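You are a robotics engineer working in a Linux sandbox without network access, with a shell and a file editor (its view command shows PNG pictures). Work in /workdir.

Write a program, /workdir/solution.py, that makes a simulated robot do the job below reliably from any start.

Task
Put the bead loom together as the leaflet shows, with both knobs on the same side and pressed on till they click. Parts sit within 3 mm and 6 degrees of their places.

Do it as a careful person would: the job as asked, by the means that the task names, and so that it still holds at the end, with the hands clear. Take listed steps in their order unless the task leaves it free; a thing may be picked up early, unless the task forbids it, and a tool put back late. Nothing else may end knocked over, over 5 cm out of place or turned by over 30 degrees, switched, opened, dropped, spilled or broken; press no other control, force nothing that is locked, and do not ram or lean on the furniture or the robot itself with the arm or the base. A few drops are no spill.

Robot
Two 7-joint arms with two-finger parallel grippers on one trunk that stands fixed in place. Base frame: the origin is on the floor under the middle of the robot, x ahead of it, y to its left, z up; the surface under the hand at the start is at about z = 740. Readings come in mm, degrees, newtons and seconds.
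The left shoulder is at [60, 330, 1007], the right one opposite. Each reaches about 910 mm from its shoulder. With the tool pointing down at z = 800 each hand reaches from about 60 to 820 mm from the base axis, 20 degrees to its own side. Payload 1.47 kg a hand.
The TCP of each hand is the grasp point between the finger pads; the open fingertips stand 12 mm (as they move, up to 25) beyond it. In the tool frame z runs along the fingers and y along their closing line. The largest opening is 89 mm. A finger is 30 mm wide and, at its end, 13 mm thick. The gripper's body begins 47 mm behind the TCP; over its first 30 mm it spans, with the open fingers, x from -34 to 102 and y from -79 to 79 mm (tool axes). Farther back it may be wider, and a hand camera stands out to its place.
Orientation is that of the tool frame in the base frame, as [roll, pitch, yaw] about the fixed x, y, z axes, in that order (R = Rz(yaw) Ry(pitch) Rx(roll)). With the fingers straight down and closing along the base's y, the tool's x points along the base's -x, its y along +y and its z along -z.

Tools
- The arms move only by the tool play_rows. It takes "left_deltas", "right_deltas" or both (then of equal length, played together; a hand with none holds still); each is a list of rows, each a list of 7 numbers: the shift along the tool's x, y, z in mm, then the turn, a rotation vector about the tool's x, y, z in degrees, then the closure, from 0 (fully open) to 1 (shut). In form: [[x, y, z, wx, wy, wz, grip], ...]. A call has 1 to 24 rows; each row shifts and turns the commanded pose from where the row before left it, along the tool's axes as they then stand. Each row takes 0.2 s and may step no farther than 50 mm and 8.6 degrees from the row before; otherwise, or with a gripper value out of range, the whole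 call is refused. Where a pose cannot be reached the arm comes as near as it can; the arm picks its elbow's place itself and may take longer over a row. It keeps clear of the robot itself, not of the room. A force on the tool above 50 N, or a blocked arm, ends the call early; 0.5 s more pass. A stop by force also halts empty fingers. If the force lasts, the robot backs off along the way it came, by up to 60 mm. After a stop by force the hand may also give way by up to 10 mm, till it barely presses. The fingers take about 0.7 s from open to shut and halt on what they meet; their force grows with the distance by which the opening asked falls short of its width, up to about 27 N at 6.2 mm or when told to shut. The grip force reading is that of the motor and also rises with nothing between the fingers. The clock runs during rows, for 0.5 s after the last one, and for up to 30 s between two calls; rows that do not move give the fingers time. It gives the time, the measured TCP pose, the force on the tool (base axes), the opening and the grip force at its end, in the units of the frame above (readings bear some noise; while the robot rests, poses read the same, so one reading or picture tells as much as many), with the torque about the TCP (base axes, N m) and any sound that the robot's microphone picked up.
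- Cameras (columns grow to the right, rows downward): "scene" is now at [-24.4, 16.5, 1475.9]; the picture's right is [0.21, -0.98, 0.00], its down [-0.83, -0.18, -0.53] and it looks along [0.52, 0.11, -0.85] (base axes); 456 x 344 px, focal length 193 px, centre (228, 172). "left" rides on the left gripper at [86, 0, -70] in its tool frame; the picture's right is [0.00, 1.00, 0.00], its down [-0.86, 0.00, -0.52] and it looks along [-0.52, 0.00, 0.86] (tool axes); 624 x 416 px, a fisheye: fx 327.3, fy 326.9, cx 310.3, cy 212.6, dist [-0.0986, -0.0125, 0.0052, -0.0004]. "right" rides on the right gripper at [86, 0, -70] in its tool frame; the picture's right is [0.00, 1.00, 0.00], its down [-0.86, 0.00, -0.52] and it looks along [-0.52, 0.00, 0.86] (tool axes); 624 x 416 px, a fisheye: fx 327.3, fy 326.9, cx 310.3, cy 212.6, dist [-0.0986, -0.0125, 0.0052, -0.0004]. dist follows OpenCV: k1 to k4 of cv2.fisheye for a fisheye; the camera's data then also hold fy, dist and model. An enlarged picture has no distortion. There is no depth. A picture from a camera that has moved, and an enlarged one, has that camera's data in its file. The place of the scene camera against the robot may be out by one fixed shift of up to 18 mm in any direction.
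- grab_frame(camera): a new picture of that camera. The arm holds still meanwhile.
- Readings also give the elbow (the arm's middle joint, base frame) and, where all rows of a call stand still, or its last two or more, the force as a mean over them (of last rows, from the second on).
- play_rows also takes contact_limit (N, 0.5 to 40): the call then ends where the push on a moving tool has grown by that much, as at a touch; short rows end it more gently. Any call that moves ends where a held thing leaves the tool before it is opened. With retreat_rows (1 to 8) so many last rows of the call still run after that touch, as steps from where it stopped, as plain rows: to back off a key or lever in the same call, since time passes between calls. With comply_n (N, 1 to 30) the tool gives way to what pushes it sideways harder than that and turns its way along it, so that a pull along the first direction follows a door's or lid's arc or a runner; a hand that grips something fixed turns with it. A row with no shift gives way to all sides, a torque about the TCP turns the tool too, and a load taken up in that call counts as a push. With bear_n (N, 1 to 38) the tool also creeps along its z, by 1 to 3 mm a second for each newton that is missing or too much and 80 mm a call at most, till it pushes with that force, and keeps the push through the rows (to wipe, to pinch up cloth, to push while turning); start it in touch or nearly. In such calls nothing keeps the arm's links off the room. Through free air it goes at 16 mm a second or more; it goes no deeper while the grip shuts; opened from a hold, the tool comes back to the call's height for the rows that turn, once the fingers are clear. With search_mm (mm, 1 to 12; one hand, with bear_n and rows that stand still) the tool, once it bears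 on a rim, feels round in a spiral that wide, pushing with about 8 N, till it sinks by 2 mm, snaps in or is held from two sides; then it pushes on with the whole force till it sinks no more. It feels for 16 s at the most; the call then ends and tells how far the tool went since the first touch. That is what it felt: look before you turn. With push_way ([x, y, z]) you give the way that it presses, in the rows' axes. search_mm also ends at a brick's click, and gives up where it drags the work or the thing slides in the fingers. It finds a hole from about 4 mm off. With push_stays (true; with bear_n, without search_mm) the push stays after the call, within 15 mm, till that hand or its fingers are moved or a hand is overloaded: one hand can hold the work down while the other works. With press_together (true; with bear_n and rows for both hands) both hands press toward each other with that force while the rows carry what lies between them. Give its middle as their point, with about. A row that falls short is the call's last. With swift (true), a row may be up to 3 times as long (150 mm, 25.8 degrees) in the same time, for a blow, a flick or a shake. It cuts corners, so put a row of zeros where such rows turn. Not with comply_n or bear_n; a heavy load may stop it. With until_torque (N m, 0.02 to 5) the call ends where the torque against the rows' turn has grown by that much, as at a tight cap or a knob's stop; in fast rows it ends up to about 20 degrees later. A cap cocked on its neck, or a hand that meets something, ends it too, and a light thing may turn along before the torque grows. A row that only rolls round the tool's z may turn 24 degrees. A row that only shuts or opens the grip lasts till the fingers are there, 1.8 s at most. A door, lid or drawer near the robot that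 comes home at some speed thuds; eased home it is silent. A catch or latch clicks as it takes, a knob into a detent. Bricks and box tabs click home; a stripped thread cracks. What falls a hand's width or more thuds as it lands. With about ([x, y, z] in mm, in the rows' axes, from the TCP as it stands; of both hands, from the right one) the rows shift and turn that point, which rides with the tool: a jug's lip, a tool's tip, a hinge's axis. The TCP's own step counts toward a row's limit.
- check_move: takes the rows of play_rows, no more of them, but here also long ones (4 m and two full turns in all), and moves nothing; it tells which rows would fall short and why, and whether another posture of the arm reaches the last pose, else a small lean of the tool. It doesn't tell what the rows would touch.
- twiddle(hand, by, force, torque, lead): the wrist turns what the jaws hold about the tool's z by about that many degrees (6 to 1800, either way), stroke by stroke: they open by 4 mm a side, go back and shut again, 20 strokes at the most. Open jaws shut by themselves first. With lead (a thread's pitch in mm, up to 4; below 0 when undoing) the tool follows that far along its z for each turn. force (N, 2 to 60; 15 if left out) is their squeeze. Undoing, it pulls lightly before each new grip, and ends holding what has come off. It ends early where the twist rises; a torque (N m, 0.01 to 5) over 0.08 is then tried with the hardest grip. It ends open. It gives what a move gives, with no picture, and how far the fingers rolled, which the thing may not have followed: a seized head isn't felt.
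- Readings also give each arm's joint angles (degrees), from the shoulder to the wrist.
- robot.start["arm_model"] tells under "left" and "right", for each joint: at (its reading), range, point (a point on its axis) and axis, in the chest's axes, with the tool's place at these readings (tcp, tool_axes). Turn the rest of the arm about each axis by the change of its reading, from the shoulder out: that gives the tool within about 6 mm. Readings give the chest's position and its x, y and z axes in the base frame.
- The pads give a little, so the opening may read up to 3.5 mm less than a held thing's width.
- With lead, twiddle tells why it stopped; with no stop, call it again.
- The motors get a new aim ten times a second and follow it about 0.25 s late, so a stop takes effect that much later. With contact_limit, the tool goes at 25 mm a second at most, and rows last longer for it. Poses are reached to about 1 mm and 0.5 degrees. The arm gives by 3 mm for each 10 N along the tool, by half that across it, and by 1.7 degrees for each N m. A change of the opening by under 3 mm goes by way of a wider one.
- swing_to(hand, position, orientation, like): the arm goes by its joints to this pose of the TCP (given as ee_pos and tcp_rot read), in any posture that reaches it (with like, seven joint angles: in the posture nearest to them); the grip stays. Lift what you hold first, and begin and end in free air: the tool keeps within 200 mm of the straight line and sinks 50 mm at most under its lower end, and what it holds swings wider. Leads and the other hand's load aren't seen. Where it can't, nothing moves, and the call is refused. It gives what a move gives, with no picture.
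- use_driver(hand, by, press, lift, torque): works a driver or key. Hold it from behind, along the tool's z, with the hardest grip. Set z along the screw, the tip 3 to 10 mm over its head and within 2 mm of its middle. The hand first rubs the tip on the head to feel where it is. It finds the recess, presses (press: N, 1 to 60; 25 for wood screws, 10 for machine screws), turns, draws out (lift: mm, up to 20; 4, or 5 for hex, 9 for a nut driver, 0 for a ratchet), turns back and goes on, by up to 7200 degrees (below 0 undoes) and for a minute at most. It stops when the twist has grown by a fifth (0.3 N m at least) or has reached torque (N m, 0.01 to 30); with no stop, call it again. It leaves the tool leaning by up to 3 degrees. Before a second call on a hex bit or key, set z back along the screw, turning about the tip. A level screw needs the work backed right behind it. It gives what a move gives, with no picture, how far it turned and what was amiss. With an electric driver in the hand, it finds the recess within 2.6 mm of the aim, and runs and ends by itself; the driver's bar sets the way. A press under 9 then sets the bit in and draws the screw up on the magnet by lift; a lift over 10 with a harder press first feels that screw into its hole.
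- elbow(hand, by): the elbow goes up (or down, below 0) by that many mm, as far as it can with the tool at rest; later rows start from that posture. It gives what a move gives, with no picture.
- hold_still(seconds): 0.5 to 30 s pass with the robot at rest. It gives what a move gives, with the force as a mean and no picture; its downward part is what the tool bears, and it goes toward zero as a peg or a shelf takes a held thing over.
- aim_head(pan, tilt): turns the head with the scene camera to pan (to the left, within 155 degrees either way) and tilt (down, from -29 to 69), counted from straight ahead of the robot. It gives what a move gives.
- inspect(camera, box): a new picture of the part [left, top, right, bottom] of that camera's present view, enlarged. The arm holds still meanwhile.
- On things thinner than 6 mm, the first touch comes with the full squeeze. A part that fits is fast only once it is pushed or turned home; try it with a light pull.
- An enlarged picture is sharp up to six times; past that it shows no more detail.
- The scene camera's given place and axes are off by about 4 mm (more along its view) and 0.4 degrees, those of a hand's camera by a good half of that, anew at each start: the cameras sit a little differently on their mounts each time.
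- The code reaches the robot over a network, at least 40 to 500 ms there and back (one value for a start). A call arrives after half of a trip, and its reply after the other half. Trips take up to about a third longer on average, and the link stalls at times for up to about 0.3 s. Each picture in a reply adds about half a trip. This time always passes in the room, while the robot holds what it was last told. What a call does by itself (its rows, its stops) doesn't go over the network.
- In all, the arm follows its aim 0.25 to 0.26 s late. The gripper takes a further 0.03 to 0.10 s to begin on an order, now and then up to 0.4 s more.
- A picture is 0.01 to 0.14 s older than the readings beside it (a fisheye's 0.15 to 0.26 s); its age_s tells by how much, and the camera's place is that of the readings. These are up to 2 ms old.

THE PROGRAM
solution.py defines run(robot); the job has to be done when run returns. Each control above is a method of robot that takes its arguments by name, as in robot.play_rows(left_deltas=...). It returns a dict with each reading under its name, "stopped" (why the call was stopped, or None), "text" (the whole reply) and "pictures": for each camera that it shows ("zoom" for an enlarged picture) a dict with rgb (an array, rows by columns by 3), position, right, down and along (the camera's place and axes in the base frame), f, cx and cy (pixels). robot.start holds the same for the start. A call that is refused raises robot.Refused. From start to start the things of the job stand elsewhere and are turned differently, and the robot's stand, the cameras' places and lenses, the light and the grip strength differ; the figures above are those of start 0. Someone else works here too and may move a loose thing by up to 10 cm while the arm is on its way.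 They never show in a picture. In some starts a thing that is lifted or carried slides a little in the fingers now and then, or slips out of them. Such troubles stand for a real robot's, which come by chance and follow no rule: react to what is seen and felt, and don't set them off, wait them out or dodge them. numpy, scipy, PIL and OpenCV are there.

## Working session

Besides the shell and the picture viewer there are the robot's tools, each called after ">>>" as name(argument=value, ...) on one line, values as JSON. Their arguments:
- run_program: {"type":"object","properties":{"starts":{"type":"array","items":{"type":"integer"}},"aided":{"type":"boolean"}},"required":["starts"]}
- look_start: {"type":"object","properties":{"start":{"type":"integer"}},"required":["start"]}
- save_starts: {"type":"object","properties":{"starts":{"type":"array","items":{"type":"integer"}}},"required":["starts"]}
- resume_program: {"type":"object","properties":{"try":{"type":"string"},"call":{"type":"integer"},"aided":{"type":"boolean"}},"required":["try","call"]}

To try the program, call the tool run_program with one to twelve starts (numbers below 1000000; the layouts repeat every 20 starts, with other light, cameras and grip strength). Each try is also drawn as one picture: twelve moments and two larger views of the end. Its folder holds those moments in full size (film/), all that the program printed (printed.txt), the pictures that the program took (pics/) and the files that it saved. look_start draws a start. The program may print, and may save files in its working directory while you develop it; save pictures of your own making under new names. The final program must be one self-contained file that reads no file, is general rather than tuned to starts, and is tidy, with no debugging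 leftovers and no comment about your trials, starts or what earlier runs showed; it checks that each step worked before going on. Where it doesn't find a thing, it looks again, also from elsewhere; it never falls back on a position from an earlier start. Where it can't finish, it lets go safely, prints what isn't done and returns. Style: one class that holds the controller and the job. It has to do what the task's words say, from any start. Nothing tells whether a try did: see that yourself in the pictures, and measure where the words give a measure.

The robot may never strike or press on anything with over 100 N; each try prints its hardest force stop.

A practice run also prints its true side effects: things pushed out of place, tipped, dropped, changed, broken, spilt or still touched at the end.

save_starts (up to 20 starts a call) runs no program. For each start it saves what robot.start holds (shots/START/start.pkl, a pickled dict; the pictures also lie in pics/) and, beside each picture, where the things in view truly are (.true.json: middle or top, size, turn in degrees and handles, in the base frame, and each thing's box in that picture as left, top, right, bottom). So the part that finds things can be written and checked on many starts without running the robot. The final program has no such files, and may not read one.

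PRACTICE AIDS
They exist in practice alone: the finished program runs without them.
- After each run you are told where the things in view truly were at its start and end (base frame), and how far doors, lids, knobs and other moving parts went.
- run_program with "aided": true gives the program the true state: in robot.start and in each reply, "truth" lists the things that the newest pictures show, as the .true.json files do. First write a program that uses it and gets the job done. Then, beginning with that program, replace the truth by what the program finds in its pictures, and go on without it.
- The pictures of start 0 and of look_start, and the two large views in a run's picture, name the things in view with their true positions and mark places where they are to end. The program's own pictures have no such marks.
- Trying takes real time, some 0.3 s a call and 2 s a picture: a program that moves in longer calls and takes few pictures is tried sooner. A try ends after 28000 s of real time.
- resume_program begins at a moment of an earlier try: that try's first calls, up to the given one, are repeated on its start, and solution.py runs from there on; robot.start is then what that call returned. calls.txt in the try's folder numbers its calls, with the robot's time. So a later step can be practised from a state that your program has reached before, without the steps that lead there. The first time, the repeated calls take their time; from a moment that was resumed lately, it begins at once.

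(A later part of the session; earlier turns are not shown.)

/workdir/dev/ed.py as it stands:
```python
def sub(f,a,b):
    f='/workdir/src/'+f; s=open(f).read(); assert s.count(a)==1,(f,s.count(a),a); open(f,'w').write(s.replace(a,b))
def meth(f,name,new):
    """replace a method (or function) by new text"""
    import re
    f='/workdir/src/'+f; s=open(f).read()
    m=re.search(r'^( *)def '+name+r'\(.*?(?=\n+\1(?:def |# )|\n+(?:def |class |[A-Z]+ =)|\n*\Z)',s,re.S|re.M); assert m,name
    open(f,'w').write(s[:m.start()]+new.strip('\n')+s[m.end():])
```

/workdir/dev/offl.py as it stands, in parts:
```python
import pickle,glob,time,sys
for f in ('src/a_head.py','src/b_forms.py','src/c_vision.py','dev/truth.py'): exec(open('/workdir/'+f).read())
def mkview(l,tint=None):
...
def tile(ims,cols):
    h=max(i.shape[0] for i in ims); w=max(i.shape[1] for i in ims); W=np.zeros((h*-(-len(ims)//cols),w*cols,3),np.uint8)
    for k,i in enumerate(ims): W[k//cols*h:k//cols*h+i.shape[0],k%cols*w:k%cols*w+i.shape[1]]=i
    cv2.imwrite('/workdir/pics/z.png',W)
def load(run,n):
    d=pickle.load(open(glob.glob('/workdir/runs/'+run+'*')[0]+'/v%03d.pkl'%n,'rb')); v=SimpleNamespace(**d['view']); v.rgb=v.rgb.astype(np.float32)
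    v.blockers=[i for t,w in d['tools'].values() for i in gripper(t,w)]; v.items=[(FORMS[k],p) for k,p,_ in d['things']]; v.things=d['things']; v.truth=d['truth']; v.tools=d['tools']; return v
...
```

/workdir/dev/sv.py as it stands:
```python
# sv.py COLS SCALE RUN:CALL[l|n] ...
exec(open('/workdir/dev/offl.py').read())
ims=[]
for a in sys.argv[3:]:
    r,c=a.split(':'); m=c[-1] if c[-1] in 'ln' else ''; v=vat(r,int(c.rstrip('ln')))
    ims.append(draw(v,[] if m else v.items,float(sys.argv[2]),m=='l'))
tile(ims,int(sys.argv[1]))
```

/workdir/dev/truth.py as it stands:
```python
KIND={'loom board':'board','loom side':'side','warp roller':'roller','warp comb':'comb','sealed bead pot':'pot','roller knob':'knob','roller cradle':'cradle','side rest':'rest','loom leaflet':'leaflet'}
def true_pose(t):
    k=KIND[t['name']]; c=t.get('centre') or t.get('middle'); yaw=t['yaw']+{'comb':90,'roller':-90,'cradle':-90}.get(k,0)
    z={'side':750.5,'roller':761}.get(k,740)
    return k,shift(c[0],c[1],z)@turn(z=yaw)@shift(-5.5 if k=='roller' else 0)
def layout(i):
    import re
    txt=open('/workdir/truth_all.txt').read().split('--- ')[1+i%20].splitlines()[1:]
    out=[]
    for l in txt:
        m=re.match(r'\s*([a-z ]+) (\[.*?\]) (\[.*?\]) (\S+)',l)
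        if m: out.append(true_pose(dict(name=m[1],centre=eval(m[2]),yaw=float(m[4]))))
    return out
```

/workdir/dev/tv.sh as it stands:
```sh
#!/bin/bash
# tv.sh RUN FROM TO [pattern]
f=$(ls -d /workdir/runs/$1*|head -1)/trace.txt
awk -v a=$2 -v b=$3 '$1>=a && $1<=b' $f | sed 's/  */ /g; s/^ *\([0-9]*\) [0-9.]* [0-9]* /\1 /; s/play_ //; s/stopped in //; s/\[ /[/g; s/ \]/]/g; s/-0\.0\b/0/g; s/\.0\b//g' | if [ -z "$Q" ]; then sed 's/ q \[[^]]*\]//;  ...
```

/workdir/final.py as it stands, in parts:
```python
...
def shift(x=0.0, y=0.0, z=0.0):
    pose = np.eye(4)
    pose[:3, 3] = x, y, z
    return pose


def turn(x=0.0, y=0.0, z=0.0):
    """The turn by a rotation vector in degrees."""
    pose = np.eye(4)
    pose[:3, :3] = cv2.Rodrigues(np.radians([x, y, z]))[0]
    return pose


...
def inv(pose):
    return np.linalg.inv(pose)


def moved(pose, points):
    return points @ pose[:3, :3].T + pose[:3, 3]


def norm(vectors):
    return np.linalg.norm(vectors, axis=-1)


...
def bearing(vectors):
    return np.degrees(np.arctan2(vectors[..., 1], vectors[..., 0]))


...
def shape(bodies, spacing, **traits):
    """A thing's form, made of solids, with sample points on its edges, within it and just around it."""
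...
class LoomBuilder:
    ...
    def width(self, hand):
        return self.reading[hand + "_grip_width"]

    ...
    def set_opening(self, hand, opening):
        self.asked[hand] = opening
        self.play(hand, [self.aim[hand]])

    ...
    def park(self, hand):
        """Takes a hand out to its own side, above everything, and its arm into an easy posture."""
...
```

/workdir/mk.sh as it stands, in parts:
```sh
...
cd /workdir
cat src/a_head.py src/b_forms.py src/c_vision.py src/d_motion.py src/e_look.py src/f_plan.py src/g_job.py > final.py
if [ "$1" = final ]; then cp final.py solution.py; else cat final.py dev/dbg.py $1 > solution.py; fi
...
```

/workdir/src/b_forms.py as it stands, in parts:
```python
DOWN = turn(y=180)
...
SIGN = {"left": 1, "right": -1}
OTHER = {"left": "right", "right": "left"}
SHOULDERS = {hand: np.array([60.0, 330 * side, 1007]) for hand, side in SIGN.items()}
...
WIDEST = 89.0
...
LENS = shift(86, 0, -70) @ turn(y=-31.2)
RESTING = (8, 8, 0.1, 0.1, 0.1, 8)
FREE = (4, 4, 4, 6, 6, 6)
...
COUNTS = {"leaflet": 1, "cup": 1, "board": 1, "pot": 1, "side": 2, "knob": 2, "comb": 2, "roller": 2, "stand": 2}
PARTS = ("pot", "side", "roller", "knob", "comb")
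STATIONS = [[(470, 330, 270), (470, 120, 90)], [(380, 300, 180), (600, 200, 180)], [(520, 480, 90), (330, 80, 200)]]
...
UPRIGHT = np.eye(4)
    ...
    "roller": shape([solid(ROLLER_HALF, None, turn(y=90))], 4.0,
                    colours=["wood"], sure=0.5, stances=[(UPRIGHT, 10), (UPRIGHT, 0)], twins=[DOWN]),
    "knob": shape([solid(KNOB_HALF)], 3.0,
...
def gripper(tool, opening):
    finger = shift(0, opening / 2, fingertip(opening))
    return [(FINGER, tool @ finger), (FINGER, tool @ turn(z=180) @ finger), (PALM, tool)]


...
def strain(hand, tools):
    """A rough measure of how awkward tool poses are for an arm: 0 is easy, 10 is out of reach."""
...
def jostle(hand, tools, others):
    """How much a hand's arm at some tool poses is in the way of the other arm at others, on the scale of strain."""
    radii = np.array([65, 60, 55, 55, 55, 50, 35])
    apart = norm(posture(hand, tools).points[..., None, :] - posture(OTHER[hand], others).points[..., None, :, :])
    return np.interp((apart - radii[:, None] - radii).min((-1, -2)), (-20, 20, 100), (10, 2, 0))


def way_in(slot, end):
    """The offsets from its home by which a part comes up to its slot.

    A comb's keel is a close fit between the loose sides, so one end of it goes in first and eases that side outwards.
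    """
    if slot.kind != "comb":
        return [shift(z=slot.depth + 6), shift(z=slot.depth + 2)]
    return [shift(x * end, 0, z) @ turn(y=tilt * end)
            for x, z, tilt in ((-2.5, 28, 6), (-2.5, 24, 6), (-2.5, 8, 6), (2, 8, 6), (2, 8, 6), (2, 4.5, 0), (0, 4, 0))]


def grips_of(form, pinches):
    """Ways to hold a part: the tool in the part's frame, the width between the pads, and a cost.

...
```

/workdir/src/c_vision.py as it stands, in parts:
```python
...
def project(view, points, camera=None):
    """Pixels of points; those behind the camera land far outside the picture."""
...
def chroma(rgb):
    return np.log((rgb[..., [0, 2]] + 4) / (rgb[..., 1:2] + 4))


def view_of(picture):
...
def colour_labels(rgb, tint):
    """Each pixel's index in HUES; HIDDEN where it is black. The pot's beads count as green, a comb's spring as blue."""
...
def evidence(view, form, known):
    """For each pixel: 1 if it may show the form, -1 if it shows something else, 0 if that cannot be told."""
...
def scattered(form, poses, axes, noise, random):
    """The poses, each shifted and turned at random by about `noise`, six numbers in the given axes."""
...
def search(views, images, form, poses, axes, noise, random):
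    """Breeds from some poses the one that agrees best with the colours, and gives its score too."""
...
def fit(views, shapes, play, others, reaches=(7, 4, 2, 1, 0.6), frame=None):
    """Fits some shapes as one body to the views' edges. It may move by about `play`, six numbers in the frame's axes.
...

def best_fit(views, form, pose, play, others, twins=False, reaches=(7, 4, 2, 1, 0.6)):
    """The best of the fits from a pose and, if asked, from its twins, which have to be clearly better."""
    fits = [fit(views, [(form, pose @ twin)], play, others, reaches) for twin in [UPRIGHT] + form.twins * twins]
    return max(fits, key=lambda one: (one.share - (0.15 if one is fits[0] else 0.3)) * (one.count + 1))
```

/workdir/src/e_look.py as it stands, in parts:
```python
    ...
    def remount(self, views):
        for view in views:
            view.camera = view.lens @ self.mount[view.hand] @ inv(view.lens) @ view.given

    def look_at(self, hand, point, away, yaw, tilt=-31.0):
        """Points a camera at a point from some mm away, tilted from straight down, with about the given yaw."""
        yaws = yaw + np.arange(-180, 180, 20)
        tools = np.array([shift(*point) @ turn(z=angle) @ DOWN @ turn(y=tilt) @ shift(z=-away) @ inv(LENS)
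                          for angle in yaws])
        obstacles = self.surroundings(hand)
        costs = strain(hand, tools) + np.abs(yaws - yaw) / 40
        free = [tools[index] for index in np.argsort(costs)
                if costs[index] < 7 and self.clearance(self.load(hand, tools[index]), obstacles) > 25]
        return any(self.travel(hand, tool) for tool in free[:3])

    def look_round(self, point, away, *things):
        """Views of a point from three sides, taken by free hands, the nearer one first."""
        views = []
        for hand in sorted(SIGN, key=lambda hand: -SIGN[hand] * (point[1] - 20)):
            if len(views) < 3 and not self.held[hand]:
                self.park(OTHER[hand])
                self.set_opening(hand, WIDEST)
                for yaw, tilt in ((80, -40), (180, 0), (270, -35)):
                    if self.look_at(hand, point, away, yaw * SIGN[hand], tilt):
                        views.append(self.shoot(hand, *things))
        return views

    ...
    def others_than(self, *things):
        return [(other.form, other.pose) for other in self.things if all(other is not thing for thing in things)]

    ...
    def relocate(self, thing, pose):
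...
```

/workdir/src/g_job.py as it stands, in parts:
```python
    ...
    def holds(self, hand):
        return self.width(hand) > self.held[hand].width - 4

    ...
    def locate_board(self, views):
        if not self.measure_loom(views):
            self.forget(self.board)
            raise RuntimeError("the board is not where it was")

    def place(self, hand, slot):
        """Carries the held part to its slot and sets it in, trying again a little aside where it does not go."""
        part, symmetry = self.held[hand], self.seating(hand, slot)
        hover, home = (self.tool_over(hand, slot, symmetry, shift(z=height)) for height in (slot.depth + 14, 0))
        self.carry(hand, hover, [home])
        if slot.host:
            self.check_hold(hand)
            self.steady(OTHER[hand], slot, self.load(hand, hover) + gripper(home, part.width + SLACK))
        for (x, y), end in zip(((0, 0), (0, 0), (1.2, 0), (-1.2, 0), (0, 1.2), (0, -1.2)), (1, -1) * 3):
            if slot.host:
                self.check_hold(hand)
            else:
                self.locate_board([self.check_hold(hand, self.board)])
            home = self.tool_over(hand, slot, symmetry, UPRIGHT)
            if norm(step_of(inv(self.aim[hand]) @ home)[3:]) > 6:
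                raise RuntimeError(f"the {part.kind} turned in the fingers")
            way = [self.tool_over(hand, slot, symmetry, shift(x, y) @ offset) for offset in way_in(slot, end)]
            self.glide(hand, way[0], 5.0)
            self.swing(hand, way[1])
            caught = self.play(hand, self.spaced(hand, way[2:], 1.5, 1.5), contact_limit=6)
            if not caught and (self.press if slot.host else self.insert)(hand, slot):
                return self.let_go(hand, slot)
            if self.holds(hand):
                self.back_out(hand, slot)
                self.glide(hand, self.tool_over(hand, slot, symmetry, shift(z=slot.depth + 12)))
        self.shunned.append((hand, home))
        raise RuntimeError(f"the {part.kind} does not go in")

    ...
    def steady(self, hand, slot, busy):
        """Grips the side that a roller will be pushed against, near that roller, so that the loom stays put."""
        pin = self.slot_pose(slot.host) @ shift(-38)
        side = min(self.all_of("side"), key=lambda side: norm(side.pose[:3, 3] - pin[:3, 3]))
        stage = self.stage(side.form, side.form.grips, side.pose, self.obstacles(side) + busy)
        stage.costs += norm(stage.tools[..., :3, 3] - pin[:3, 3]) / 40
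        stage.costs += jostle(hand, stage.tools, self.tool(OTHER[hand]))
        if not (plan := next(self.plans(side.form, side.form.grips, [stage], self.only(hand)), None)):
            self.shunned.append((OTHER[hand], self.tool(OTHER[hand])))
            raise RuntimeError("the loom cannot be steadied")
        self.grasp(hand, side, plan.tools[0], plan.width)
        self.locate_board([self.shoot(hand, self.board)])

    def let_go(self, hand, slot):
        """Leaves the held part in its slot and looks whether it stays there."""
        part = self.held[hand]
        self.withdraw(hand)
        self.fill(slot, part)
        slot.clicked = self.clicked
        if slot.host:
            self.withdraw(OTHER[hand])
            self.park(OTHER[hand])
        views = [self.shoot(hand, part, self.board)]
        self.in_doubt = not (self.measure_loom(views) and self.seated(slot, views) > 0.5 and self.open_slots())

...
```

```bash
cd /workdir; for r in 021_start10 021_start11 021_start12 021_start13; do echo == $r; grep -A6 '> check_hold' runs/$r/trace.txt | grep -e 'fit fit' -e '< check_hold' | sed 's/  */ /g' | awk '/fit fit/{s=s" "substr($5,4,index($5,")")-3)} /check_hold/{print $1, s, $(NF-9),$(NF-8),$(NF-7),$(NF-6),$(NF-5),$(NF-4),$(NF-3),$(NF-2),$(NF-1),$NF; s=""}' | cut -c1-150 | head -48; done
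```

```text
== 021_start10
91  (0.89,92) (0.79,93) -0.0 36.9|180.0 -14.9 -180.0>err[-0.1 -0.4 0.7] yaw 119.0/-121.0 tilt 0
95  (0.55,92) (0.59,98) (0.69,94) 0.1 36.8|-180.0 -14.9 180.0>err[-0.2 -0.4 0.7] yaw -79.0/41.2 tilt 0
116  (0.92,106) (0.91,98) 21.0|180.0 14.8 -0.2>err[ 0.2 -1.8 0.2] yaw -75.0/105.5 tilt 0
119  (0.93,106) (0.92,108) 20.8|180.0 14.8 -0.1>err[-0.1 -1.8 0. ] yaw -93.0/86.6 tilt 0
126  (0.93,106) (0.93,106) -0.6 20.8|180.0 14.8 -0.1>err[-0.5 -2.8 0.2] yaw -93.0/86.6 tilt 0
147  (0.87,109) (0.94,107) 34.2|-180.0 -0.1 179.9>err[ 0.6 -1.2 0.1] yaw -74.0/-74.3 tilt 0
150  (0.93,107) (0.97,107) 34.2|-180.0 -0.2 180.0>err[-0.3 -1.5 0. ] yaw -94.0/-93.9 tilt 0
168  (0.90,371) (0.87,144) (0.86,144) 15.2|-0.0 -14.9 180.0>err[-0.7 0. 0. ] yaw -79.0/-168.7 tilt 90
172  (0.77,142) (0.91,142) -14.9 180.0>err[ 0.5 -0.1 0. ] yaw 85.0/-4.1 tilt 87
192  (0.96,587) (0.82,144) (0.86,144) -0.6 15.5|-180.0 -15.2 179.8>err[-0.5 0.5 0.9] yaw -78.0/-168.6 tilt 90
196  (0.87,142) (0.88,141) 15.6|-180.0 -15.1 179.9>err[ 1.2 -0.7 -0.6] yaw 87.0/-2.7 tilt 88
214  (0.96,865) (0.92,36) (0.92,36) -0.3 24.6|-165.5 43.1 -159.3>err[-0.8 -1.1 -0.1] yaw -84.0/-127.5 tilt 0
218  (0.79,36) (0.77,36) -0.3 25.2|-165.5 43.0 -159.3>err[0.4 0.2 0.4] yaw -93.0/87.8 tilt 90
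230  (0.77,36) (0.77,36) -0.3 25.1|-165.5 43.1 -159.3>err[0.3 0.1 0.6] yaw -93.0/87.8 tilt 90
259  (0.93,40) (0.93,40) 0.3 25.4|180.0 -45.0 -0.0>err[-0.2 0.1 0.7] yaw 103.0/-129.0 tilt 0
263  (0.79,40) (0.79,40) 0.4 24.8|180.0 -45.0 -0.0>err[-0. 0.3 0.6] yaw -93.0/-91.0 tilt 90
275  (0.81,40) (0.81,40) 24.9|180.0 -45.0 -0.0>err[ 0.1 -0.6 0.6] yaw -93.0/-91.0 tilt 90
301  (0.81,69) (0.87,64) -0.2 34.6|180.0 -30.3 -180.0>err[-0.8 -0.8 -0.3] yaw 164.0/-105.7 tilt 0
305  (0.91,67) (0.90,69) -0.1 34.7|-180.0 -30.3 180.0>err[-0.3 0.2 -0.6] yaw 88.0/177.9 tilt 0
327  (0.90,849) (0.94,66) (0.94,66) -0.5 32.8|180.0 0.2 -0.1>err[-0.1 -0.6 0.2] yaw -175.0/95.5 tilt 0
330  (0.96,66) (0.73,70) -0.3 32.5|180.0 0.1 -0.0>err[-1.2 0.5 0.3] yaw 87.0/-3.1 tilt 0
== 021_start11
95  (0.82,93) (0.86,85) 33.3|179.9 0.1 150.0>err[-0.4 0.7 1. ] yaw -168.0/138.0 tilt 0
99  (0.86,93) (0.84,87) 0.0 33.6|179.9 0.2 150.0>err[-0.6 -0.2 0.3] yaw -105.0/-158.9 tilt 0
119  (0.91,90) (0.95,83) 21.2|-180.0 -15.1 -179.9>err[ 1. -1.1 0.3] yaw -91.0/-91.6 tilt 0
122  (0.93,106) (0.91,106) 21.1|180.0 -15.1 -179.8>err[ 0.6 -1.6 0.1] yaw -99.0/-99.0 tilt 1
141  (0.90,81) (0.90,81) 49.5|179.9 -14.9 -179.8>err[ 0.5 -0. 0.4] yaw -92.0/-91.6 tilt 0
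144  (0.95,81) (0.96,79) 49.2|179.9 -15.0 -179.9>err[ 0.9 -0.1 0.5] yaw -99.0/-99.5 tilt 0
168  (0.97,379) (0.83,147) (0.82,148) 15.1|0.0 0.3 -180.0>err[ 0.8 -0.5 0.4] yaw -99.0/170.5 tilt 90
172  (0.87,147) (0.87,148) 0.2 15.0|0.0 0.2 -180.0>err[0. 0.6 0.1] yaw 81.0/-9.5 tilt 91
190  (0.98,577) (0.55,163) (0.59,164) (0.64,117) 15.5|180.0 -0.1 0.0>err[ 0.7 -0.6 0.8] yaw -99.0/-9.5 tilt 90
194  (0.75,163) (0.76,165) 15.2|180.0 -0.1 0.0>err[ 0.2 -0.1 0.5] yaw -99.0/-9.5 tilt 90
203  (0.89,840) (0.71,165) (0.74,168) 0.2 15.3|180.0 -0.1 0.0>err[1. 0. 0.9] yaw -100.0/-9.6 tilt 90
212  (0.93,830) (0.70,165) (0.68,165) (0.65,133) 15.2|180.0 -0.1 0.0>err[ 0.9 -0.5 0.9] yaw -100.0/-9.6 tilt 90
221  (0.74,165) (0.81,164) 0.3 15.3|180.0 -0.1 0.0>err[0.6 0.1 0.4] yaw -100.0/-9.7 tilt 90
228  (0.95,824) (0.74,164) (0.75,163) 15.2|180.0 -0.1 0.0>err[ 0.4 -0.7 -0.3] yaw -100.0/-9.5 tilt 90
237  (0.92,831) (0.75,165) (0.76,165) 0.2 15.2|180.0 -0.1 0.0>err[0.5 0.1 0.6] yaw -100.0/-10.1 tilt 90
269  (0.93,835) (0.61,163) (0.66,163) (0.64,165) 0.1 15.3|180.0 -0.1 0.0>err[1.1 0.1 0.2] yaw -100.0/-10.3 tilt 90
278  (0.59,164) (0.66,166) (0.63,168) 0.2 15.4|180.0 -0.0 0.1>err[0.4 0.5 0.4] yaw -100.0/-10.2 tilt 90
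287  (0.59,165) (0.60,165) (0.62,150) 0.2 15.5|180.0 -0.0 0.1>err[0.8 0.4 1.1] yaw -100.0/-10.2 tilt 90
296  (0.65,164) (0.67,162) (0.63,165) -0.1 15.2|-180.0 -0.1 0.0>err[0.4 0. 0.1] yaw -100.0/-10.4 tilt 90
305  (0.62,163) (0.64,165) (0.62,149) 15.2|180.0 -0.0 0.1>err[ 0.5 -0.1 0.9] yaw -100.0/-10.5 tilt 90
314  (0.63,163) (0.64,165) (0.61,150) 0.2 15.3|180.0 -0.0 0.1>err[0.7 0.5 0.2] yaw -100.0/-10.5 tilt 90
345  (0.67,165) (0.72,166) 15.2|180.0 -0.1 0.0>err[ 0.4 -0.8 0.6] yaw -100.0/-10.1 tilt 90
354  (0.90,438) (0.68,165) (0.70,165) (0.63,130) -0.1 0.0>err[ 0.2 -1.2 -0. ] yaw -100.0/-10.1 tilt 90
363  (0.69,165) (0.73,163) 15.1|180.0 -0.1 0.0>err[ 0.1 -0.7 0.3] yaw -100.0/-9.8 tilt 90
372  (0.92,418) (0.62,165) (0.70,163) (0.48,130) 15.1|180.0 -0.1 0.0>err[ 0.1 -0.6 0.8] yaw -100.0/-10.3 tilt 90
381  (0.67,163) (0.70,166) (0.89,152) -0.1 30.5|-179.2 30.0 1.1>err[12.5 5.5 -8.8] yaw -101.0/-33.2 tilt 90
405  (0.83,153) (0.88,151) 30.5|-179.2 30.0 1.0>err[ 2.7 -4.6 -15.1] yaw -105.0/-10.8 tilt 61
412  (0.94,960) (0.83,153) (0.89,151) 30.5|-179.2 30.0 1.1>err[ 2.8 -4.9 -15.2] yaw -105.0/-10.9 tilt 61
419  (0.95,932) (0.84,151) (0.86,149) 30.6|-179.2 30.0 1.0>err[ 3.2 -4.3 -14.9] yaw -105.0/-11.1 tilt 61
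426  (0.94,943) (0.83,152) (0.84,149) 30.3|-179.2 30.0 1.0>err[ 3.1 -4.7 -15.4] yaw -105.0/-11.1 tilt 61
435  (0.94,934) (0.71,151) (0.75,150) 30.3|-179.2 30.0 1.1>err[ 2.4 -4.2 -15.4] yaw -105.0/-11.4 tilt 61
444  (0.56,931) (0.69,151) (0.71,150) 30.3|-179.2 30.0 1.1>err[ 2.6 -4.5 -15.5] yaw -106.0/-12.7 tilt 61
555  (0.51,935) (0.96,81) (0.90,81) 0.3 49.2|179.9 -14.9 -179.9>err[1.1 0.6 0.7] yaw -119.0/-118.6 tilt 3
558  (0.96,81) (0.96,79) 0.6 49.4|179.9 -14.9 -179.8>err[0.4 0.8 0.1] yaw -115.0/-115.1 tilt 0
565  (0.78,377) (0.90,81) (0.96,81) 0.6 49.2|179.9 -14.9 -179.8>err[0.4 0.3 0.4] yaw -115.0/-114.9 tilt 0
611  (0.86,365) (0.83,147) (0.79,147) 0.1 18.2|-180.0 0.1 -179.9>err[-0.2 0.1 0.3] yaw -90.0/180.0 tilt 90
615  (0.85,146) (0.87,148) 0.1 -180.0>err[ 0.4 -0.1 1. ] yaw 66.0/-24.4 tilt 90
665  (0.98,615) (0.71,46) (0.72,43) 0.1 25.6|153.4 -37.8 -140.8>err[0.9 0.7 0.2] yaw 152.0/-167.5 tilt 0
669  (0.86,46) (0.94,46) 25.4|153.4 -37.8 -140.7>err[0.7 1. 1. ] yaw -115.0/-114.5 tilt 90
681  (0.86,46) (0.94,46) 25.3|153.4 -37.8 -140.7>err[0.7 1. 1. ] yaw -115.0/-114.5 tilt 90
711  (0.93,38) (0.93,38) 25.2|139.2 -20.7 67.7>err[ 0.3 -0.3 0.2] yaw -114.0/15.5 tilt 0
715  (0.80,38) (0.79,36) 0.2 25.5|139.2 -20.7 67.7>err[-0.4 -0.1 0.2] yaw -115.0/-114.5 tilt 90
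727  (0.80,38) (0.80,38) 0.2 25.5|139.2 -20.7 67.7>err[-0.3 -0.2 0.1] yaw -115.0/-114.5 tilt 90
== 021_start12
75  (0.76,99) (0.81,100) 0.5 36.8|-169.4 -10.5 -46.0>err[0.6 0.4 0.3] yaw 27.0/98.0 tilt 0
78  (0.87,99) (0.85,100) 0.2 36.5|-169.3 -10.5 -46.0>err[-0.3 0.2 0.6] yaw -83.0/-11.8 tilt 0
96  (0.92,94) (0.93,94) 21.8|180.0 15.0 0.0>err[ 0.8 -2.4 -0.2] yaw -89.0/90.5 tilt 0
99  (0.93,108) (0.93,110) 21.8|-180.0 15.0 0.1>err[ 0.6 -1.9 -0.2] yaw -102.0/77.9 tilt 0
118  (0.93,107) (0.88,107) 33.5|179.9 -0.1 -179.9>err[ 1.2 -0. 0.4] yaw -90.0/-89.6 tilt 0
121  (0.94,113) (0.94,112) 33.5|179.9 -0.1 -179.8>err[ 0.9 -0. 0.6] yaw -102.0/-102.1 tilt 0
138  (0.92,364) (0.82,147) (0.81,146) 14.9|0.0 0.2 -179.9>err[ 0.9 -0.4 0.5] yaw -81.0/-171.5 tilt 90
142  (0.95,147) (0.93,146) 0.3 14.8|0.0 0.1 -180.0>err[-0.1 -0.9 0.1] yaw -102.0/168.0 tilt 90
160  (0.94,861) (0.81,147) (0.83,147) 14.6|0.0 0.1 -180.0>err[ 0.3 -0.3 0.9] yaw -81.0/-171.6 tilt 90
163  (0.93,147) (0.93,147) 0.1 14.9|0.0 0.0 -180.0>err[1.6 0.1 1.8] yaw -102.0/168.0 tilt 90
170  (0.94,667) (0.96,147) (0.95,147) 14.9|0.0 0.0 -180.0>err[ 1.3 -0.1 1.6] yaw -102.0/168.1 tilt 90
179  (0.94,675) (0.93,146) (0.93,148) 15.0|0.0 0.1 -180.0>err[1.4 0.3 2. ] yaw -102.0/167.8 tilt 89
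186  (0.94,682) (0.91,147) (0.94,147) 0.2 15.0|0.0 0.0 -180.0>err[1.7 0.5 1.9] yaw -102.0/167.7 tilt 90
195  (0.93,677) (0.93,147) (0.92,147) 0.0 15.0|0.0 0.0 180.0>err[0.9 0.1 2.4] yaw -102.0/167.7 tilt 89
204  (0.93,681) (0.95,147) (0.95,147) 15.0|0.0 0.0 -180.0>err[ 1.3 -0.1 2.1] yaw -102.0/167.8 tilt 89
233  (0.95,680) (0.74,148) (0.79,147) 15.2|0.0 0.0 180.0>err[ 1.4 -1.1 0.8] yaw -103.0/167.4 tilt 90
240  (0.94,825) (0.75,147) (0.79,146) 15.2|0.0 -0.0 -180.0>err[ 1. -1.1 1.4] yaw -103.0/167.4 tilt 90
247  (0.95,840) (0.78,148) (0.79,146) 15.0|0.0 -0.0 -180.0>err[ 1.3 -1.8 1.3] yaw -103.0/167.4 tilt 90
254  (0.96,843) (0.75,146) (0.77,146) 15.2|0.0 -0.0 -180.0>err[ 0.9 -1. 1.2] yaw -103.0/167.1 tilt 90
274  (0.95,837) (0.72,47) (0.78,43) -0.0 25.1|144.9 -29.9 -125.4>err[-1. -2. 0.5] yaw 26.0/17.7 tilt 0
278  (0.50,47) (0.86,46) 26.1|144.0 -30.4 -124.9>err[ 0.1 -0.1 0.7] yaw 77.0/76.0 tilt 90
290  (0.82,46) (0.81,44) 0.3 26.2|144.0 -30.5 -124.9>err[-0.6 -0.1 0.7] yaw 77.0/76.0 tilt 90
326  (0.74,47) (0.77,44) 10.6 -79.3>err[ 0.5 -1.7 -0. ] yaw 172.0/-12.8 tilt 0
330  (0.74,47) (0.74,47) -0.1 24.5|135.7 10.6 -79.3>err[-0.1 1.5 0.5] yaw -103.0/76.8 tilt 90
342  (0.74,47) (0.74,47) -0.2 24.5|135.7 10.6 -79.3>err[-0.1 1.5 0.6] yaw -103.0/76.8 tilt 90
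370  (0.93,67) (0.83,69) 33.0|180.0 0.1 -0.0>err[ 0.6 0.1 -0.4] yaw -67.0/22.4 tilt 0
373  (0.96,69) (0.70,71) 0.0 32.8|180.0 0.1 -0.0>err[0.8 0.1 0.5] yaw -103.0/-13.4 tilt 0
391  (0.91,912) (0.96,71) (0.96,68) 0.3 36.8|-180.0 15.0 -179.9>err[-0.1 0. -1.2] yaw 35.0/125.2 tilt 0
394  (0.95,71) (0.95,70) 0.2 36.5|-180.0 15.0 -180.0>err[-0.3 -0.1 -0.7] yaw 77.0/166.8 tilt 0
== 021_start13
84  (0.81,93) (0.81,95) -0.4 33.5|180.0 -0.1 -180.0>err[-0.1 -0.2 0.1] yaw -84.0/-174.7 tilt 0
88  (0.88,93) (0.87,95) -0.4 33.5|-180.0 -0.1 -180.0>err[0. 0.2 0.7] yaw -102.0/167.0 tilt 0
105  (0.97,104) (0.97,99) -0.3 39.4|180.0 0.1 179.9>err[-0.1 1.1 0.3] yaw -70.0/110.3 tilt 0
108  (0.98,126) (0.98,123) 39.2|180.0 0.1 179.9>err[ 0.9 -0.2 0.1] yaw -103.0/77.1 tilt 0
117  (0.96,126) (0.98,129) 39.8|180.0 0.1 179.9>err[ 0.1 -0.3 1.3] yaw -103.0/77.1 tilt 0
126  (0.96,126) (0.98,129) 39.8|-180.0 0.1 180.0>err[ 0.4 -0.6 1.6] yaw -103.0/77.1 tilt 0
149  (0.89,81) (0.89,81) 0.2 49.3|180.0 -14.9 -180.0>err[0.5 0.4 0.9] yaw -70.0/-70.1 tilt 0
152  (0.89,81) (0.88,81) 0.1 49.5|180.0 -15.0 -180.0>err[0.3 0.3 0.3] yaw -102.0/-102.1 tilt 0
172  (0.96,396) (0.83,148) (0.82,148) -0.1 19.1|15.0 -0.1 180.0>err[-0.2 -0.1 0.8] yaw -92.0/178.1 tilt 90
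176  (0.83,147) (0.83,147) 0.2 18.8|15.0 -0.1 -180.0>err[0.9 0.3 0.3] yaw 78.0/-12.2 tilt 90
194  (0.96,470) (0.92,140) (0.93,140) -0.2 15.1|-0.0 -14.9 180.0>err[-0.4 -0.3 0.4] yaw -92.0/178.1 tilt 90
198  (0.97,140) (0.97,141) 14.8|0.0 -14.9 180.0>err[ 0.5 -0.1 0.3] yaw 78.0/-12.3 tilt 90
217  (0.95,955) (0.67,43) (0.78,43) 24.3|-165.6 42.9 20.7>err[ 0.5 -1.1 0.8] yaw 18.0/-90.8 tilt 0
222  (0.81,44) (0.93,43) -0.1 24.0|-165.6 42.9 20.7>err[1.3 0.9 1.8] yaw -102.0/77.7 tilt 90
234  (0.68,44) (0.83,43) -0.1 24.0|-165.5 42.9 20.7>err[1.3 1. 1.9] yaw -102.0/77.6 tilt 90
261  (0.93,38) (0.93,38) 25.7|-136.2 10.5 -100.8>err[ 0.4 1.1 -0.3] yaw -111.0/19.6 tilt 0
265  (0.78,38) (0.78,38) 0.3 26.8|-136.2 10.5 -100.8>err[-0.1 -0.6 0.1] yaw 87.0/77.4 tilt 90
277  (0.44,38) (0.77,36) 10.6 -100.7>err[ 0.2 -0.5 0. ] yaw 88.0/77.2 tilt 90
308  (0.95,72) (0.96,76) 32.6|-180.0 -0.2 -0.1>err[ 0.9 -0.1 0.1] yaw 163.0/-106.6 tilt 0
312  (0.95,72) (0.93,66) -0.3 32.6|-180.0 -0.1 -0.1>err[-0.3 -0.1 -0.5] yaw -103.0/-12.8 tilt 0
334  (0.92,830) (0.96,78) (0.96,78) 32.2|-180.0 0.0 180.0>err[ 0.5 -0.5 0.1] yaw 28.0/-61.9 tilt 0
338  (0.96,70) (0.70,76) -0.2 32.3|-180.0 0.1 180.0>err[-0.3 -0.2 0.1] yaw -102.0/168.0 tilt 0
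```

```bash
cd /workdir; python dev/sv.py 3 0.9 021_start11:381 021_start11:381n 021_start11:381l 021_start11:190 021_start12:179 021_start12:179n
```

```text
(no output)
```

View /workdir/pics/z.png

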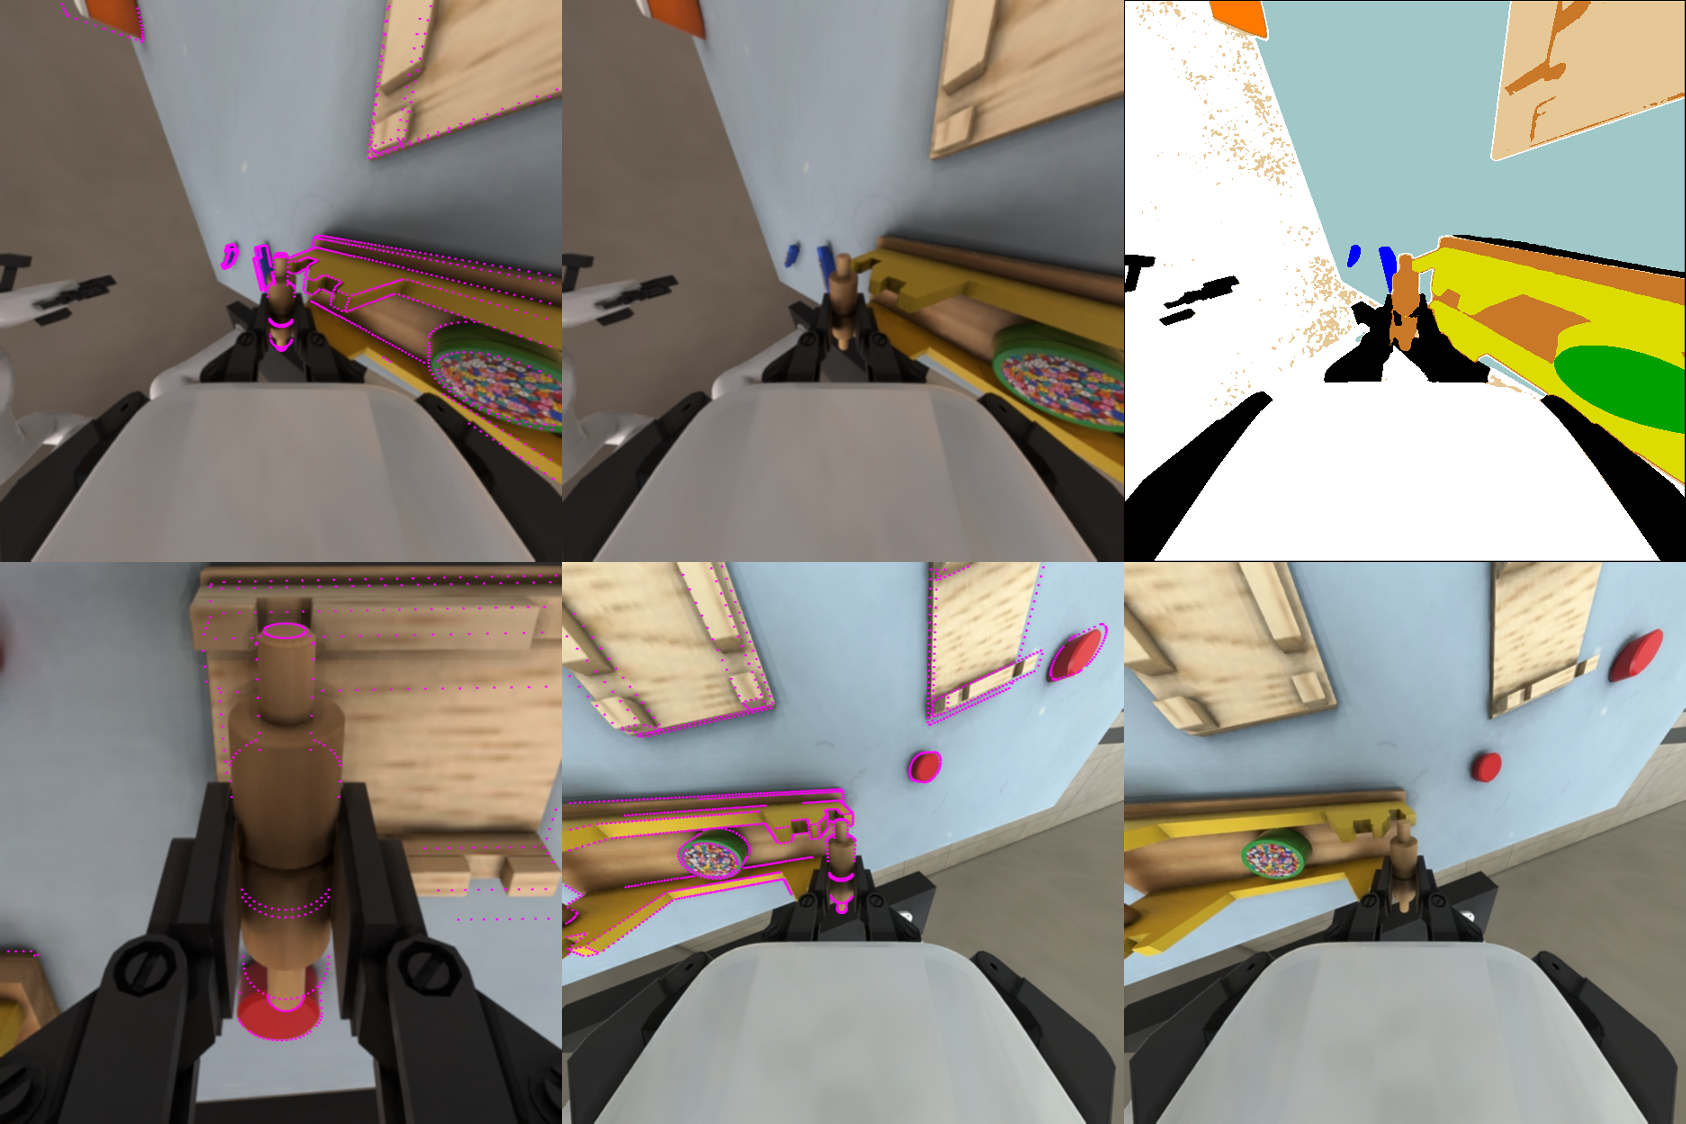

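```bash
cd /workdir; W=170 dev/tv.sh 021_start11 40 192 'roller\|fit fit' | grep -v 'plan\|pairing\|advance' | sed -n '1,200p' | grep -B4 'roller' | cut -c1-150 | tail -50; python - <<'E'
exec(open('/workdir/dev/offl.py').read())
for n in range(0,75):
    v=load('021_start12',n); print(n,v.rgb.shape[:2],v.focal.round()[0],end=' | ')
E
```

```text
152 fit fit(0.97,220)<360 -147.9 754.6|-0.1 0.1 -99.3>
152 fit fit(0.85,188)<360 -148.3 761.7|-0.1 0.4 -99.3>
152 > grasp right roller<499.9 -472.6 761.4|0 0 -8.7> <504.8 -473.4 776.6|-180 0 -8.7> 22
157 > measure roller<499.9 -472.6 761.4|0 0 -8.7> [view#31] [8,8,0.10,0.10..] True
157 fit fit(0.41,174)<498.6 -470.9 761.4|0 0 -9.6>
157 fit fit(0.86,151)<502.3 -471.5 761.4|180 -0.1 170.5>
157 < measure True roller<502.3 -471.5 761.4|180 -0.1 170.5>err[0.4 -0.5 0.4] yaw -99/170.5 tilt 90
157 ! grasp the roller lies otherwise than it seemed
157 > grasp right roller<502.3 -471.5 761.4|180 -0.1 170.5> <497.4 -470.7 776.7|-180 0.1 -9.5> 22
161 > measure roller<502.3 -471.5 761.4|180 -0.1 170.5> [view#32] [8,8,0.10,0.10..] True
--
161 fit fit(0.61,153)<504.4 -471.9 761.4|180 -0.1 170.5>
161 fit fit(0.59,136)<504.5 -471.9 761.4|0 0.1 -9.5>
161 fit fit(0.79,152)<500.8 -471.3 761.4|180 0 170.3>
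161 fit fit(0.45,173)<494.6 -470.3 761.4|0 0.1 -9.6>
161 < measure True roller<500.8 -471.3 761.4|180 0 170.3>err[-1.2 -0.3 0.4] yaw -99/170.3 tilt 90
164 > measure roller<500.8 -471.3 761.4|180 0 170.3> [view#33] [8,8,0.10,0.10..] True
164 fit fit(0.86,149)<501.9 -471.5 761.5|180 -0.1 170.6>
164 fit fit(0.71,124)<501.8 -471.5 761.4|0 0.1 -9.5>
164 < measure True roller<501.9 -471.5 761.5|180 -0.1 170.6>err[0. -0.5 0.5] yaw -99/170.6 tilt 90
168 fit fit(0.83,147)<502.7 -471.5 786.4|179.9 -0.2 170.5>
168 fit fit(0.82,148)<502.8 -471.6 786.5|179.9 -0.5 170.4>
168 > place right slot:roller<119.5 0 50.8|0 0 90>
172 fit fit(0.87,147)<377.1 -272.4 826.1|149.9 0.4 -9.5>
172 fit fit(0.87,148)<377.6 -272.5 825.3|149.9 0.2 -9.4>
172 fit fit(0.98,577)<397.1 -153.2 740.5|-0.1 0.1 -99.2>
174 > insert right slot:roller<119.5 0 50.8|0 0 90>
178 fit fit(0.96,676)<396.9 -153.1 740.4|-0.1 0.1 -99.2>
178 fit fit(0.82,138)<378.3 -271.3 791|0.1 0.1 -9.4>
178 fit fit(0.42,147)<377.4 -271.8 797.8|0.1 0.1 -9.2>
178 < seated 0.82 roller
178 > grasp right roller<498 -411.5 761.4|0 0 -9.4> <502.9 -412.3 776.7|180 0 -9.4> 22
183 > measure roller<498 -411.5 761.4|0 0 -9.4> [view#37] [8,8,0.10,0.10..] True
--
183 fit fit(0.26,190)<498.8 -406.7 761.4|0 0 -5.9>
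183 fit fit(0.13,149)<498.1 -405.2 761.4|-180 0 171.8>
183 fit fit(0.24,184)<499.4 -415.1 761.4|0 0 -15>
183 fit fit(0.21,148)<495 -415 761.4|-180 0 168.7>
183 < measure True roller<498.7 -410.8 761.4|0 0 -9.5>err[-0.4 0.2 0.4] yaw -99/-9.5 tilt 90
186 > measure roller<498.7 -410.8 761.4|0 0 -9.5> [view#38] [8,8,0.10,0.10..] True
--
186 fit fit(0.26,187)<498.4 -405.8 761.4|0 0 -6.3>
186 fit fit(0.24,144)<497 -404.9 761.4|-180 0 171.2>
186 fit fit(0.27,184)<497.3 -415.1 761.4|0 0 -10>
186 fit fit(0.24,135)<496.9 -415.4 761.4|-180 0 168.3>
186 < measure True roller<499.9 -411.2 761.4|0 0 -9.5>err[0.8 -0.2 0.4] yaw -99/-9.5 tilt 90
190 fit fit(0.55,163)<499.7 -411.6 785.8|-0.1 0 -9.5>
190 fit fit(0.59,164)<500.5 -411.8 787.1|-0.1 -1.1 -9.6>
190 fit fit(0.64,117)<513.7 -414 787.3|-0.2 9.7 -9.4>
190 > place right slot:roller<-119.5 0 50.8|0 0 90>
0 (416, 624) 327.0 | 1 (416, 624) 327.0 | 2 (416, 624) 327.0 | 3 (416, 624) 327.0 | 4 (624, 624) 314.0 | 5 (624, 624) 323.0 | 6 (624, 624) 376.0 | 7 (624, 624) 359.0 | 8 (624, 624) 370.0 | 9 (624, 624) 309.0 | 10 (624, 624) 368.0 | 11 (624, 624) 314.0 | 12 (624, 624) 1183.0 | 13 (624, 624) 874.0 | 14 (624, 624) 874.0 | 15 (624, 624) 255.0 | 16 (624, 624) 260.0 | 17 (624, 624) 337.0 | 18 (624, 624) 272.0 | 19 (624, 624) 272.0 | 20 (624, 624) 146.0 | 21 (624, 624) 204.0 | 22 (624, 624) 347.0 | 23 (624, 624) 379.0 | 24 (624, 624) 384.0 | 25 (624, 624) 146.0 | 26 (624, 624) 146.0 | 27 (624, 624) 752.0 | 28 (624, 624) 591.0 | 29 (624, 624) 589.0 | 30 (624, 624) 146.0 | 31 (624, 624) 146.0 | 32 (624, 624) 740.0 | 33 (624, 624) 586.0 | 34 (624, 624) 592.0 | 35 (624, 624) 146.0 | 36 (624, 624) 146.0 | 37 (624, 624) 146.0 | 38 (624, 624) 146.0 | 39 (624, 624) 146.0 | 40 (624, 624) 146.0 | 41 (624, 624) 444.0 | 42 (624, 624) 426.0 | 43 (624, 624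) 434.0 | 44 (624, 624) 343.0 | 45 (624, 624) 336.0 | 46 (624, 624) 337.0 | 47 (624, 624) 337.0 | 48 (624, 624) 389.0 | 49 (624, 624) 1392.0 | 50 (624, 624) 1327.0 | 51 (624, 624) 1341.0 | 52 (624, 624) 1341.0 | 53 (624, 624) 546.0 | 54 (624, 624) 429.0 | 55 (624, 624) 146.0 | 56 (624, 624) 1340.0 | 57 (624, 624) 146.0 | 58 (624, 624) 1384.0 | 59 (624, 624) 1337.0 | 60 (624, 624) 1386.0 | 61 (624, 624) 1335.0 | 62 (624, 624) 1335.0 | 63 (624, 624) 1333.0 | 64 (624, 624) 355.0 | 65 (624, 624) 404.0 | 66 (624, 624) 214.0 | 67 (624, 624) 1330.0 | 68 (624, 624) 146.0 | 69 (624, 624) 777.0 | 70 (624, 624) 607.0 | 71 (624, 624) 608.0 | 72 (624, 624) 146.0 | 73 (624, 624) 146.0 | 74 (624, 624) 722.0 | 
```

```bash
cd /workdir; cp -r src src_021; python - <<'E'
exec(open('/workdir/dev/ed.py').read())
sub('b_forms.py','RESTING = (8, 8, 0.1, 0.1, 0.1, 8)','RESTING = (8, 8, 0.02, 0.02, 0.02, 8)')
sub('b_forms.py','''(UPRIGHT, 0)], twins=[DOWN]),''','''(UPRIGHT, 0)], twins=[DOWN, shift(12) @ DOWN]),''')
meth('b_forms.py','way_in','''
def way_in(slot, end):
    """The offsets from its home by which a part comes up to its slot.

    Rollers and combs fit closely between the loose sides, so one end goes in first and eases its side outwards.
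    """
    if slot.kind not in HOOKING:
        return [shift(z=slot.depth + 6), shift(z=slot.depth + 2)]
    height, lean = HOOKING[slot.kind]
    stops = [(-2.5, slot.depth + 8, lean), (-2.5, slot.depth + 4, lean), (-2.5, height, lean), (2, height, lean),
             (2, height, lean), (2, height - 3.5, 0), (0, height - 4, 0)]
    return [shift(x * end, 0, z) @ turn(y=tilt * end) for x, z, tilt in stops]
''')
sub('b_forms.py','''PARTS = (''','''HOOKING = {"comb": (8, 6), "roller": (19.5, 8)}
PARTS = (''')
sub('c_vision.py','''def best_fit(''','''def support(one):
    """How far a fit's matched edges outweigh those that it misses."""
    return (one.share - 0.4) * (one.count + 1)


def best_fit(''')
sub('c_vision.py','''    return max(fits, key=lambda one: (one.share - (0.15 if one is fits[0] else 0.3)) * (one.count + 1))''',
'''    return max(fits, key=lambda one: support(one) - 0.08 * one.count * (one is not fits[0]))''')
meth('e_look.py','shoot','''
    def box_round(self, hand, thing):
        """A square about a thing in a hand camera's picture, or None if the thing fills most of the picture."""
        size = np.array(self.wide[hand].rgb.shape[1::-1])
        pixels = project(self.wide[hand], moved(thing.pose, thing.form.points), self.tool(hand) @ LENS @ turn(z=90))
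        pixels = np.clip(pixels, 0, size)
        half = max(np.ptp(pixels, axis=0).max() / 2 + 25, 70)
        middle = np.clip((pixels.min(0) + pixels.max(0)) / 2, half, size - half)
        return np.r_[middle - half, middle + half].astype(int).tolist() if half < 0.45 * size.min() else None

    def shoot(self, hand, thing=None):
        """A view by a hand's camera: the whole of it, or enlarged to a thing."""
        if box := thing and self.box_round(hand, thing):
            view = view_of(self.robot.inspect(camera=hand, box=box)["pictures"]["zoom"])
        else:
            view = view_of(self.robot.grab_frame(camera=hand)["pictures"][hand])
        if hand not in self.tint:
            self.tint[hand] = np.median(chroma(view.rgb[60:260, 180:440]), axis=(0, 1))
        view.hand, view.lens, view.given = hand, self.tool(hand) @ LENS, view.camera
        view.labels = colour_labels(view.rgb, self.tint[hand])
        view.blockers = [item for side in SIGN for item in gripper(self.tool(side), self.width(side))]
        self.remount([view])
        return view
''')
sub('e_look.py','costs = strain(hand, tools) + np.abs(yaws - yaw) / 40','costs = strain(hand, tools) + jostle(hand, tools, self.tool(OTHER[hand])) + np.abs(yaws - yaw) / 40')
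sub('e_look.py','def look_round(self, point, away, *things):','def look_round(self, point, away, thing=None):')
sub('e_look.py','views.append(self.shoot(hand, *things))','views.append(self.shoot(hand, thing))')
meth('g_job.py','check_hold','''
    def fit_held(self, hand, views, widely):
        """Fits the held part where it was gripped, and where it may have slid to."""
        part, tool = self.held[hand], self.tool(hand)
        form, frame, known = part.form, tool @ shift(z=12) @ turn(y=-45), self.others_than(part)
        firm = fit(views, [(form, tool @ part.gripped)], (0.4, 0.2, 0.08, 0.1, 0.1, 0.1), known, (2, 1, 0.6), frame)
        slid = fit(views, [(form, part.pose)], (3, 0.3, 1, 0.3, 4, 0.3), known, frame=frame)
        if widely:
            noise, axes = np.array([5, 0.3, 8, 0.5, 20, 0.5]), tool[:3, :3]
            poses = scattered(form, np.tile(part.pose, (600, 1, 1)), axes, 1.5 * noise, self.random)
            pose, _ = search(views, [evidence(view, form, []) for view in views], form, poses, axes, noise, self.random)
            far = fit(views, [(form, pose)], (6, 1, 6, 1, 10, 1), known, frame=frame)
            slid = far if far.share > slid.share + 0.1 and support(far) > support(slid) else slid
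        return slid if slid.share > firm.share + 0.12 else firm, slid.share > firm.share + 0.12

    def side_view(self, hand, part):
        """A view by a hand of the part that the other one holds, from where it is if it has something in its grip."""
        if self.asked[hand] == 0:
            return [self.shoot(hand, part)]
        self.set_opening(hand, WIDEST)
        across = self.tool(OTHER[hand])[:3, 1]
        across = across * np.sign(across @ (SHOULDERS[hand] - part.pose[:3, 3]))
        middle = moved(part.pose, part.form.middle)
        views = [self.shoot(hand, part)] if self.look_at(hand, middle, 240, bearing(across) + 180, -58) else []
        self.park(hand)
        return views

    def check_hold(self, hand, doubted=False):
        """Measures how the held part lies in the fingers. If that is in doubt, the other hand's camera looks too."""
        part = self.held[hand]
        if not self.holds(hand):
            raise RuntimeError(f"the {part.kind} slipped out")
        views = [self.shoot(hand, part)]
        best, has_slid = self.fit_held(hand, views, False)
        slide = norm(moved(best.pose, part.form.points) - moved(part.pose, part.form.points)).max()
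        if doubted or best.share < 0.6 or slide > 3:
            best, has_slid = self.fit_held(hand, views + self.side_view(OTHER[hand], part), True)
        if best.share > 0.35:
            self.relocate(part, best.pose)
            part.gripped = part.in_tool if has_slid else part.gripped
''')
sub('g_job.py','''        for (x, y), end in zip(((0, 0), (0, 0), (1.2, 0), (-1.2, 0), (0, 1.2), (0, -1.2)), (1, -1) * 3):
            if slot.host:
                self.check_hold(hand)
            else:
                self.locate_board([self.check_hold(hand, self.board)])
''','''        for attempt, (x, y) in enumerate(((0, 0), (0, 0), (0, 0), (1.2, 0), (-1.2, 0), (0, 1.2), (0, -1.2))):
            self.check_hold(hand, attempt == 2)
            if not slot.host:
                self.locate_board([self.shoot(hand)])
''')
sub('g_job.py','''shift(x, y) @ offset) for offset in way_in(slot, end)]''','''shift(x, y) @ step) for step in way_in(slot, (-1) ** attempt)]''')
sub('g_job.py','''self.locate_board([self.shoot(hand, self.board)])''','''self.locate_board([self.shoot(hand)])''')
sub('g_job.py','''views = [self.shoot(hand, part, self.board)]''','''views = [self.shoot(hand, part), self.shoot(hand)]''')
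E
grep -n "def look_at" -A12 src/e_look.py | head -5; python - <<'E'
exec(open('/workdir/dev/offl.py').read())
# camera direction for look_at(yaw=0, tilt=-58)
T=shift(0,0,0)@turn(z=0)@DOWN@turn(y=-58)@shift(z=-240)
print(T.round(1)); print((T@inv(LENS)).round(2))
E
```

```text
30:    def look_at(self, hand, point, away, yaw, tilt=-31.0):
31-        """Points a camera at a point from some mm away, tilted from straight down, with about the given yaw."""
32-        yaws = yaw + np.arange(-180, 180, 20)
33-        tools = np.array([shift(*point) @ turn(z=angle) @ DOWN @ turn(y=tilt) @ shift(z=-away) @ inv(LENS)
34-                          for angle in yaws])
[[  -0.5    0.     0.8 -203.5]
 [   0.     1.     0.     0. ]
 [  -0.8    0.    -0.5  127.2]
 [   0.     0.     0.     1. ]]
[[ -0.89   0.     0.45 -95.21]
 [  0.     1.     0.     0.  ]
 [ -0.45   0.    -0.89 103.48]
 [  0.     0.     0.     1.  ]]
```

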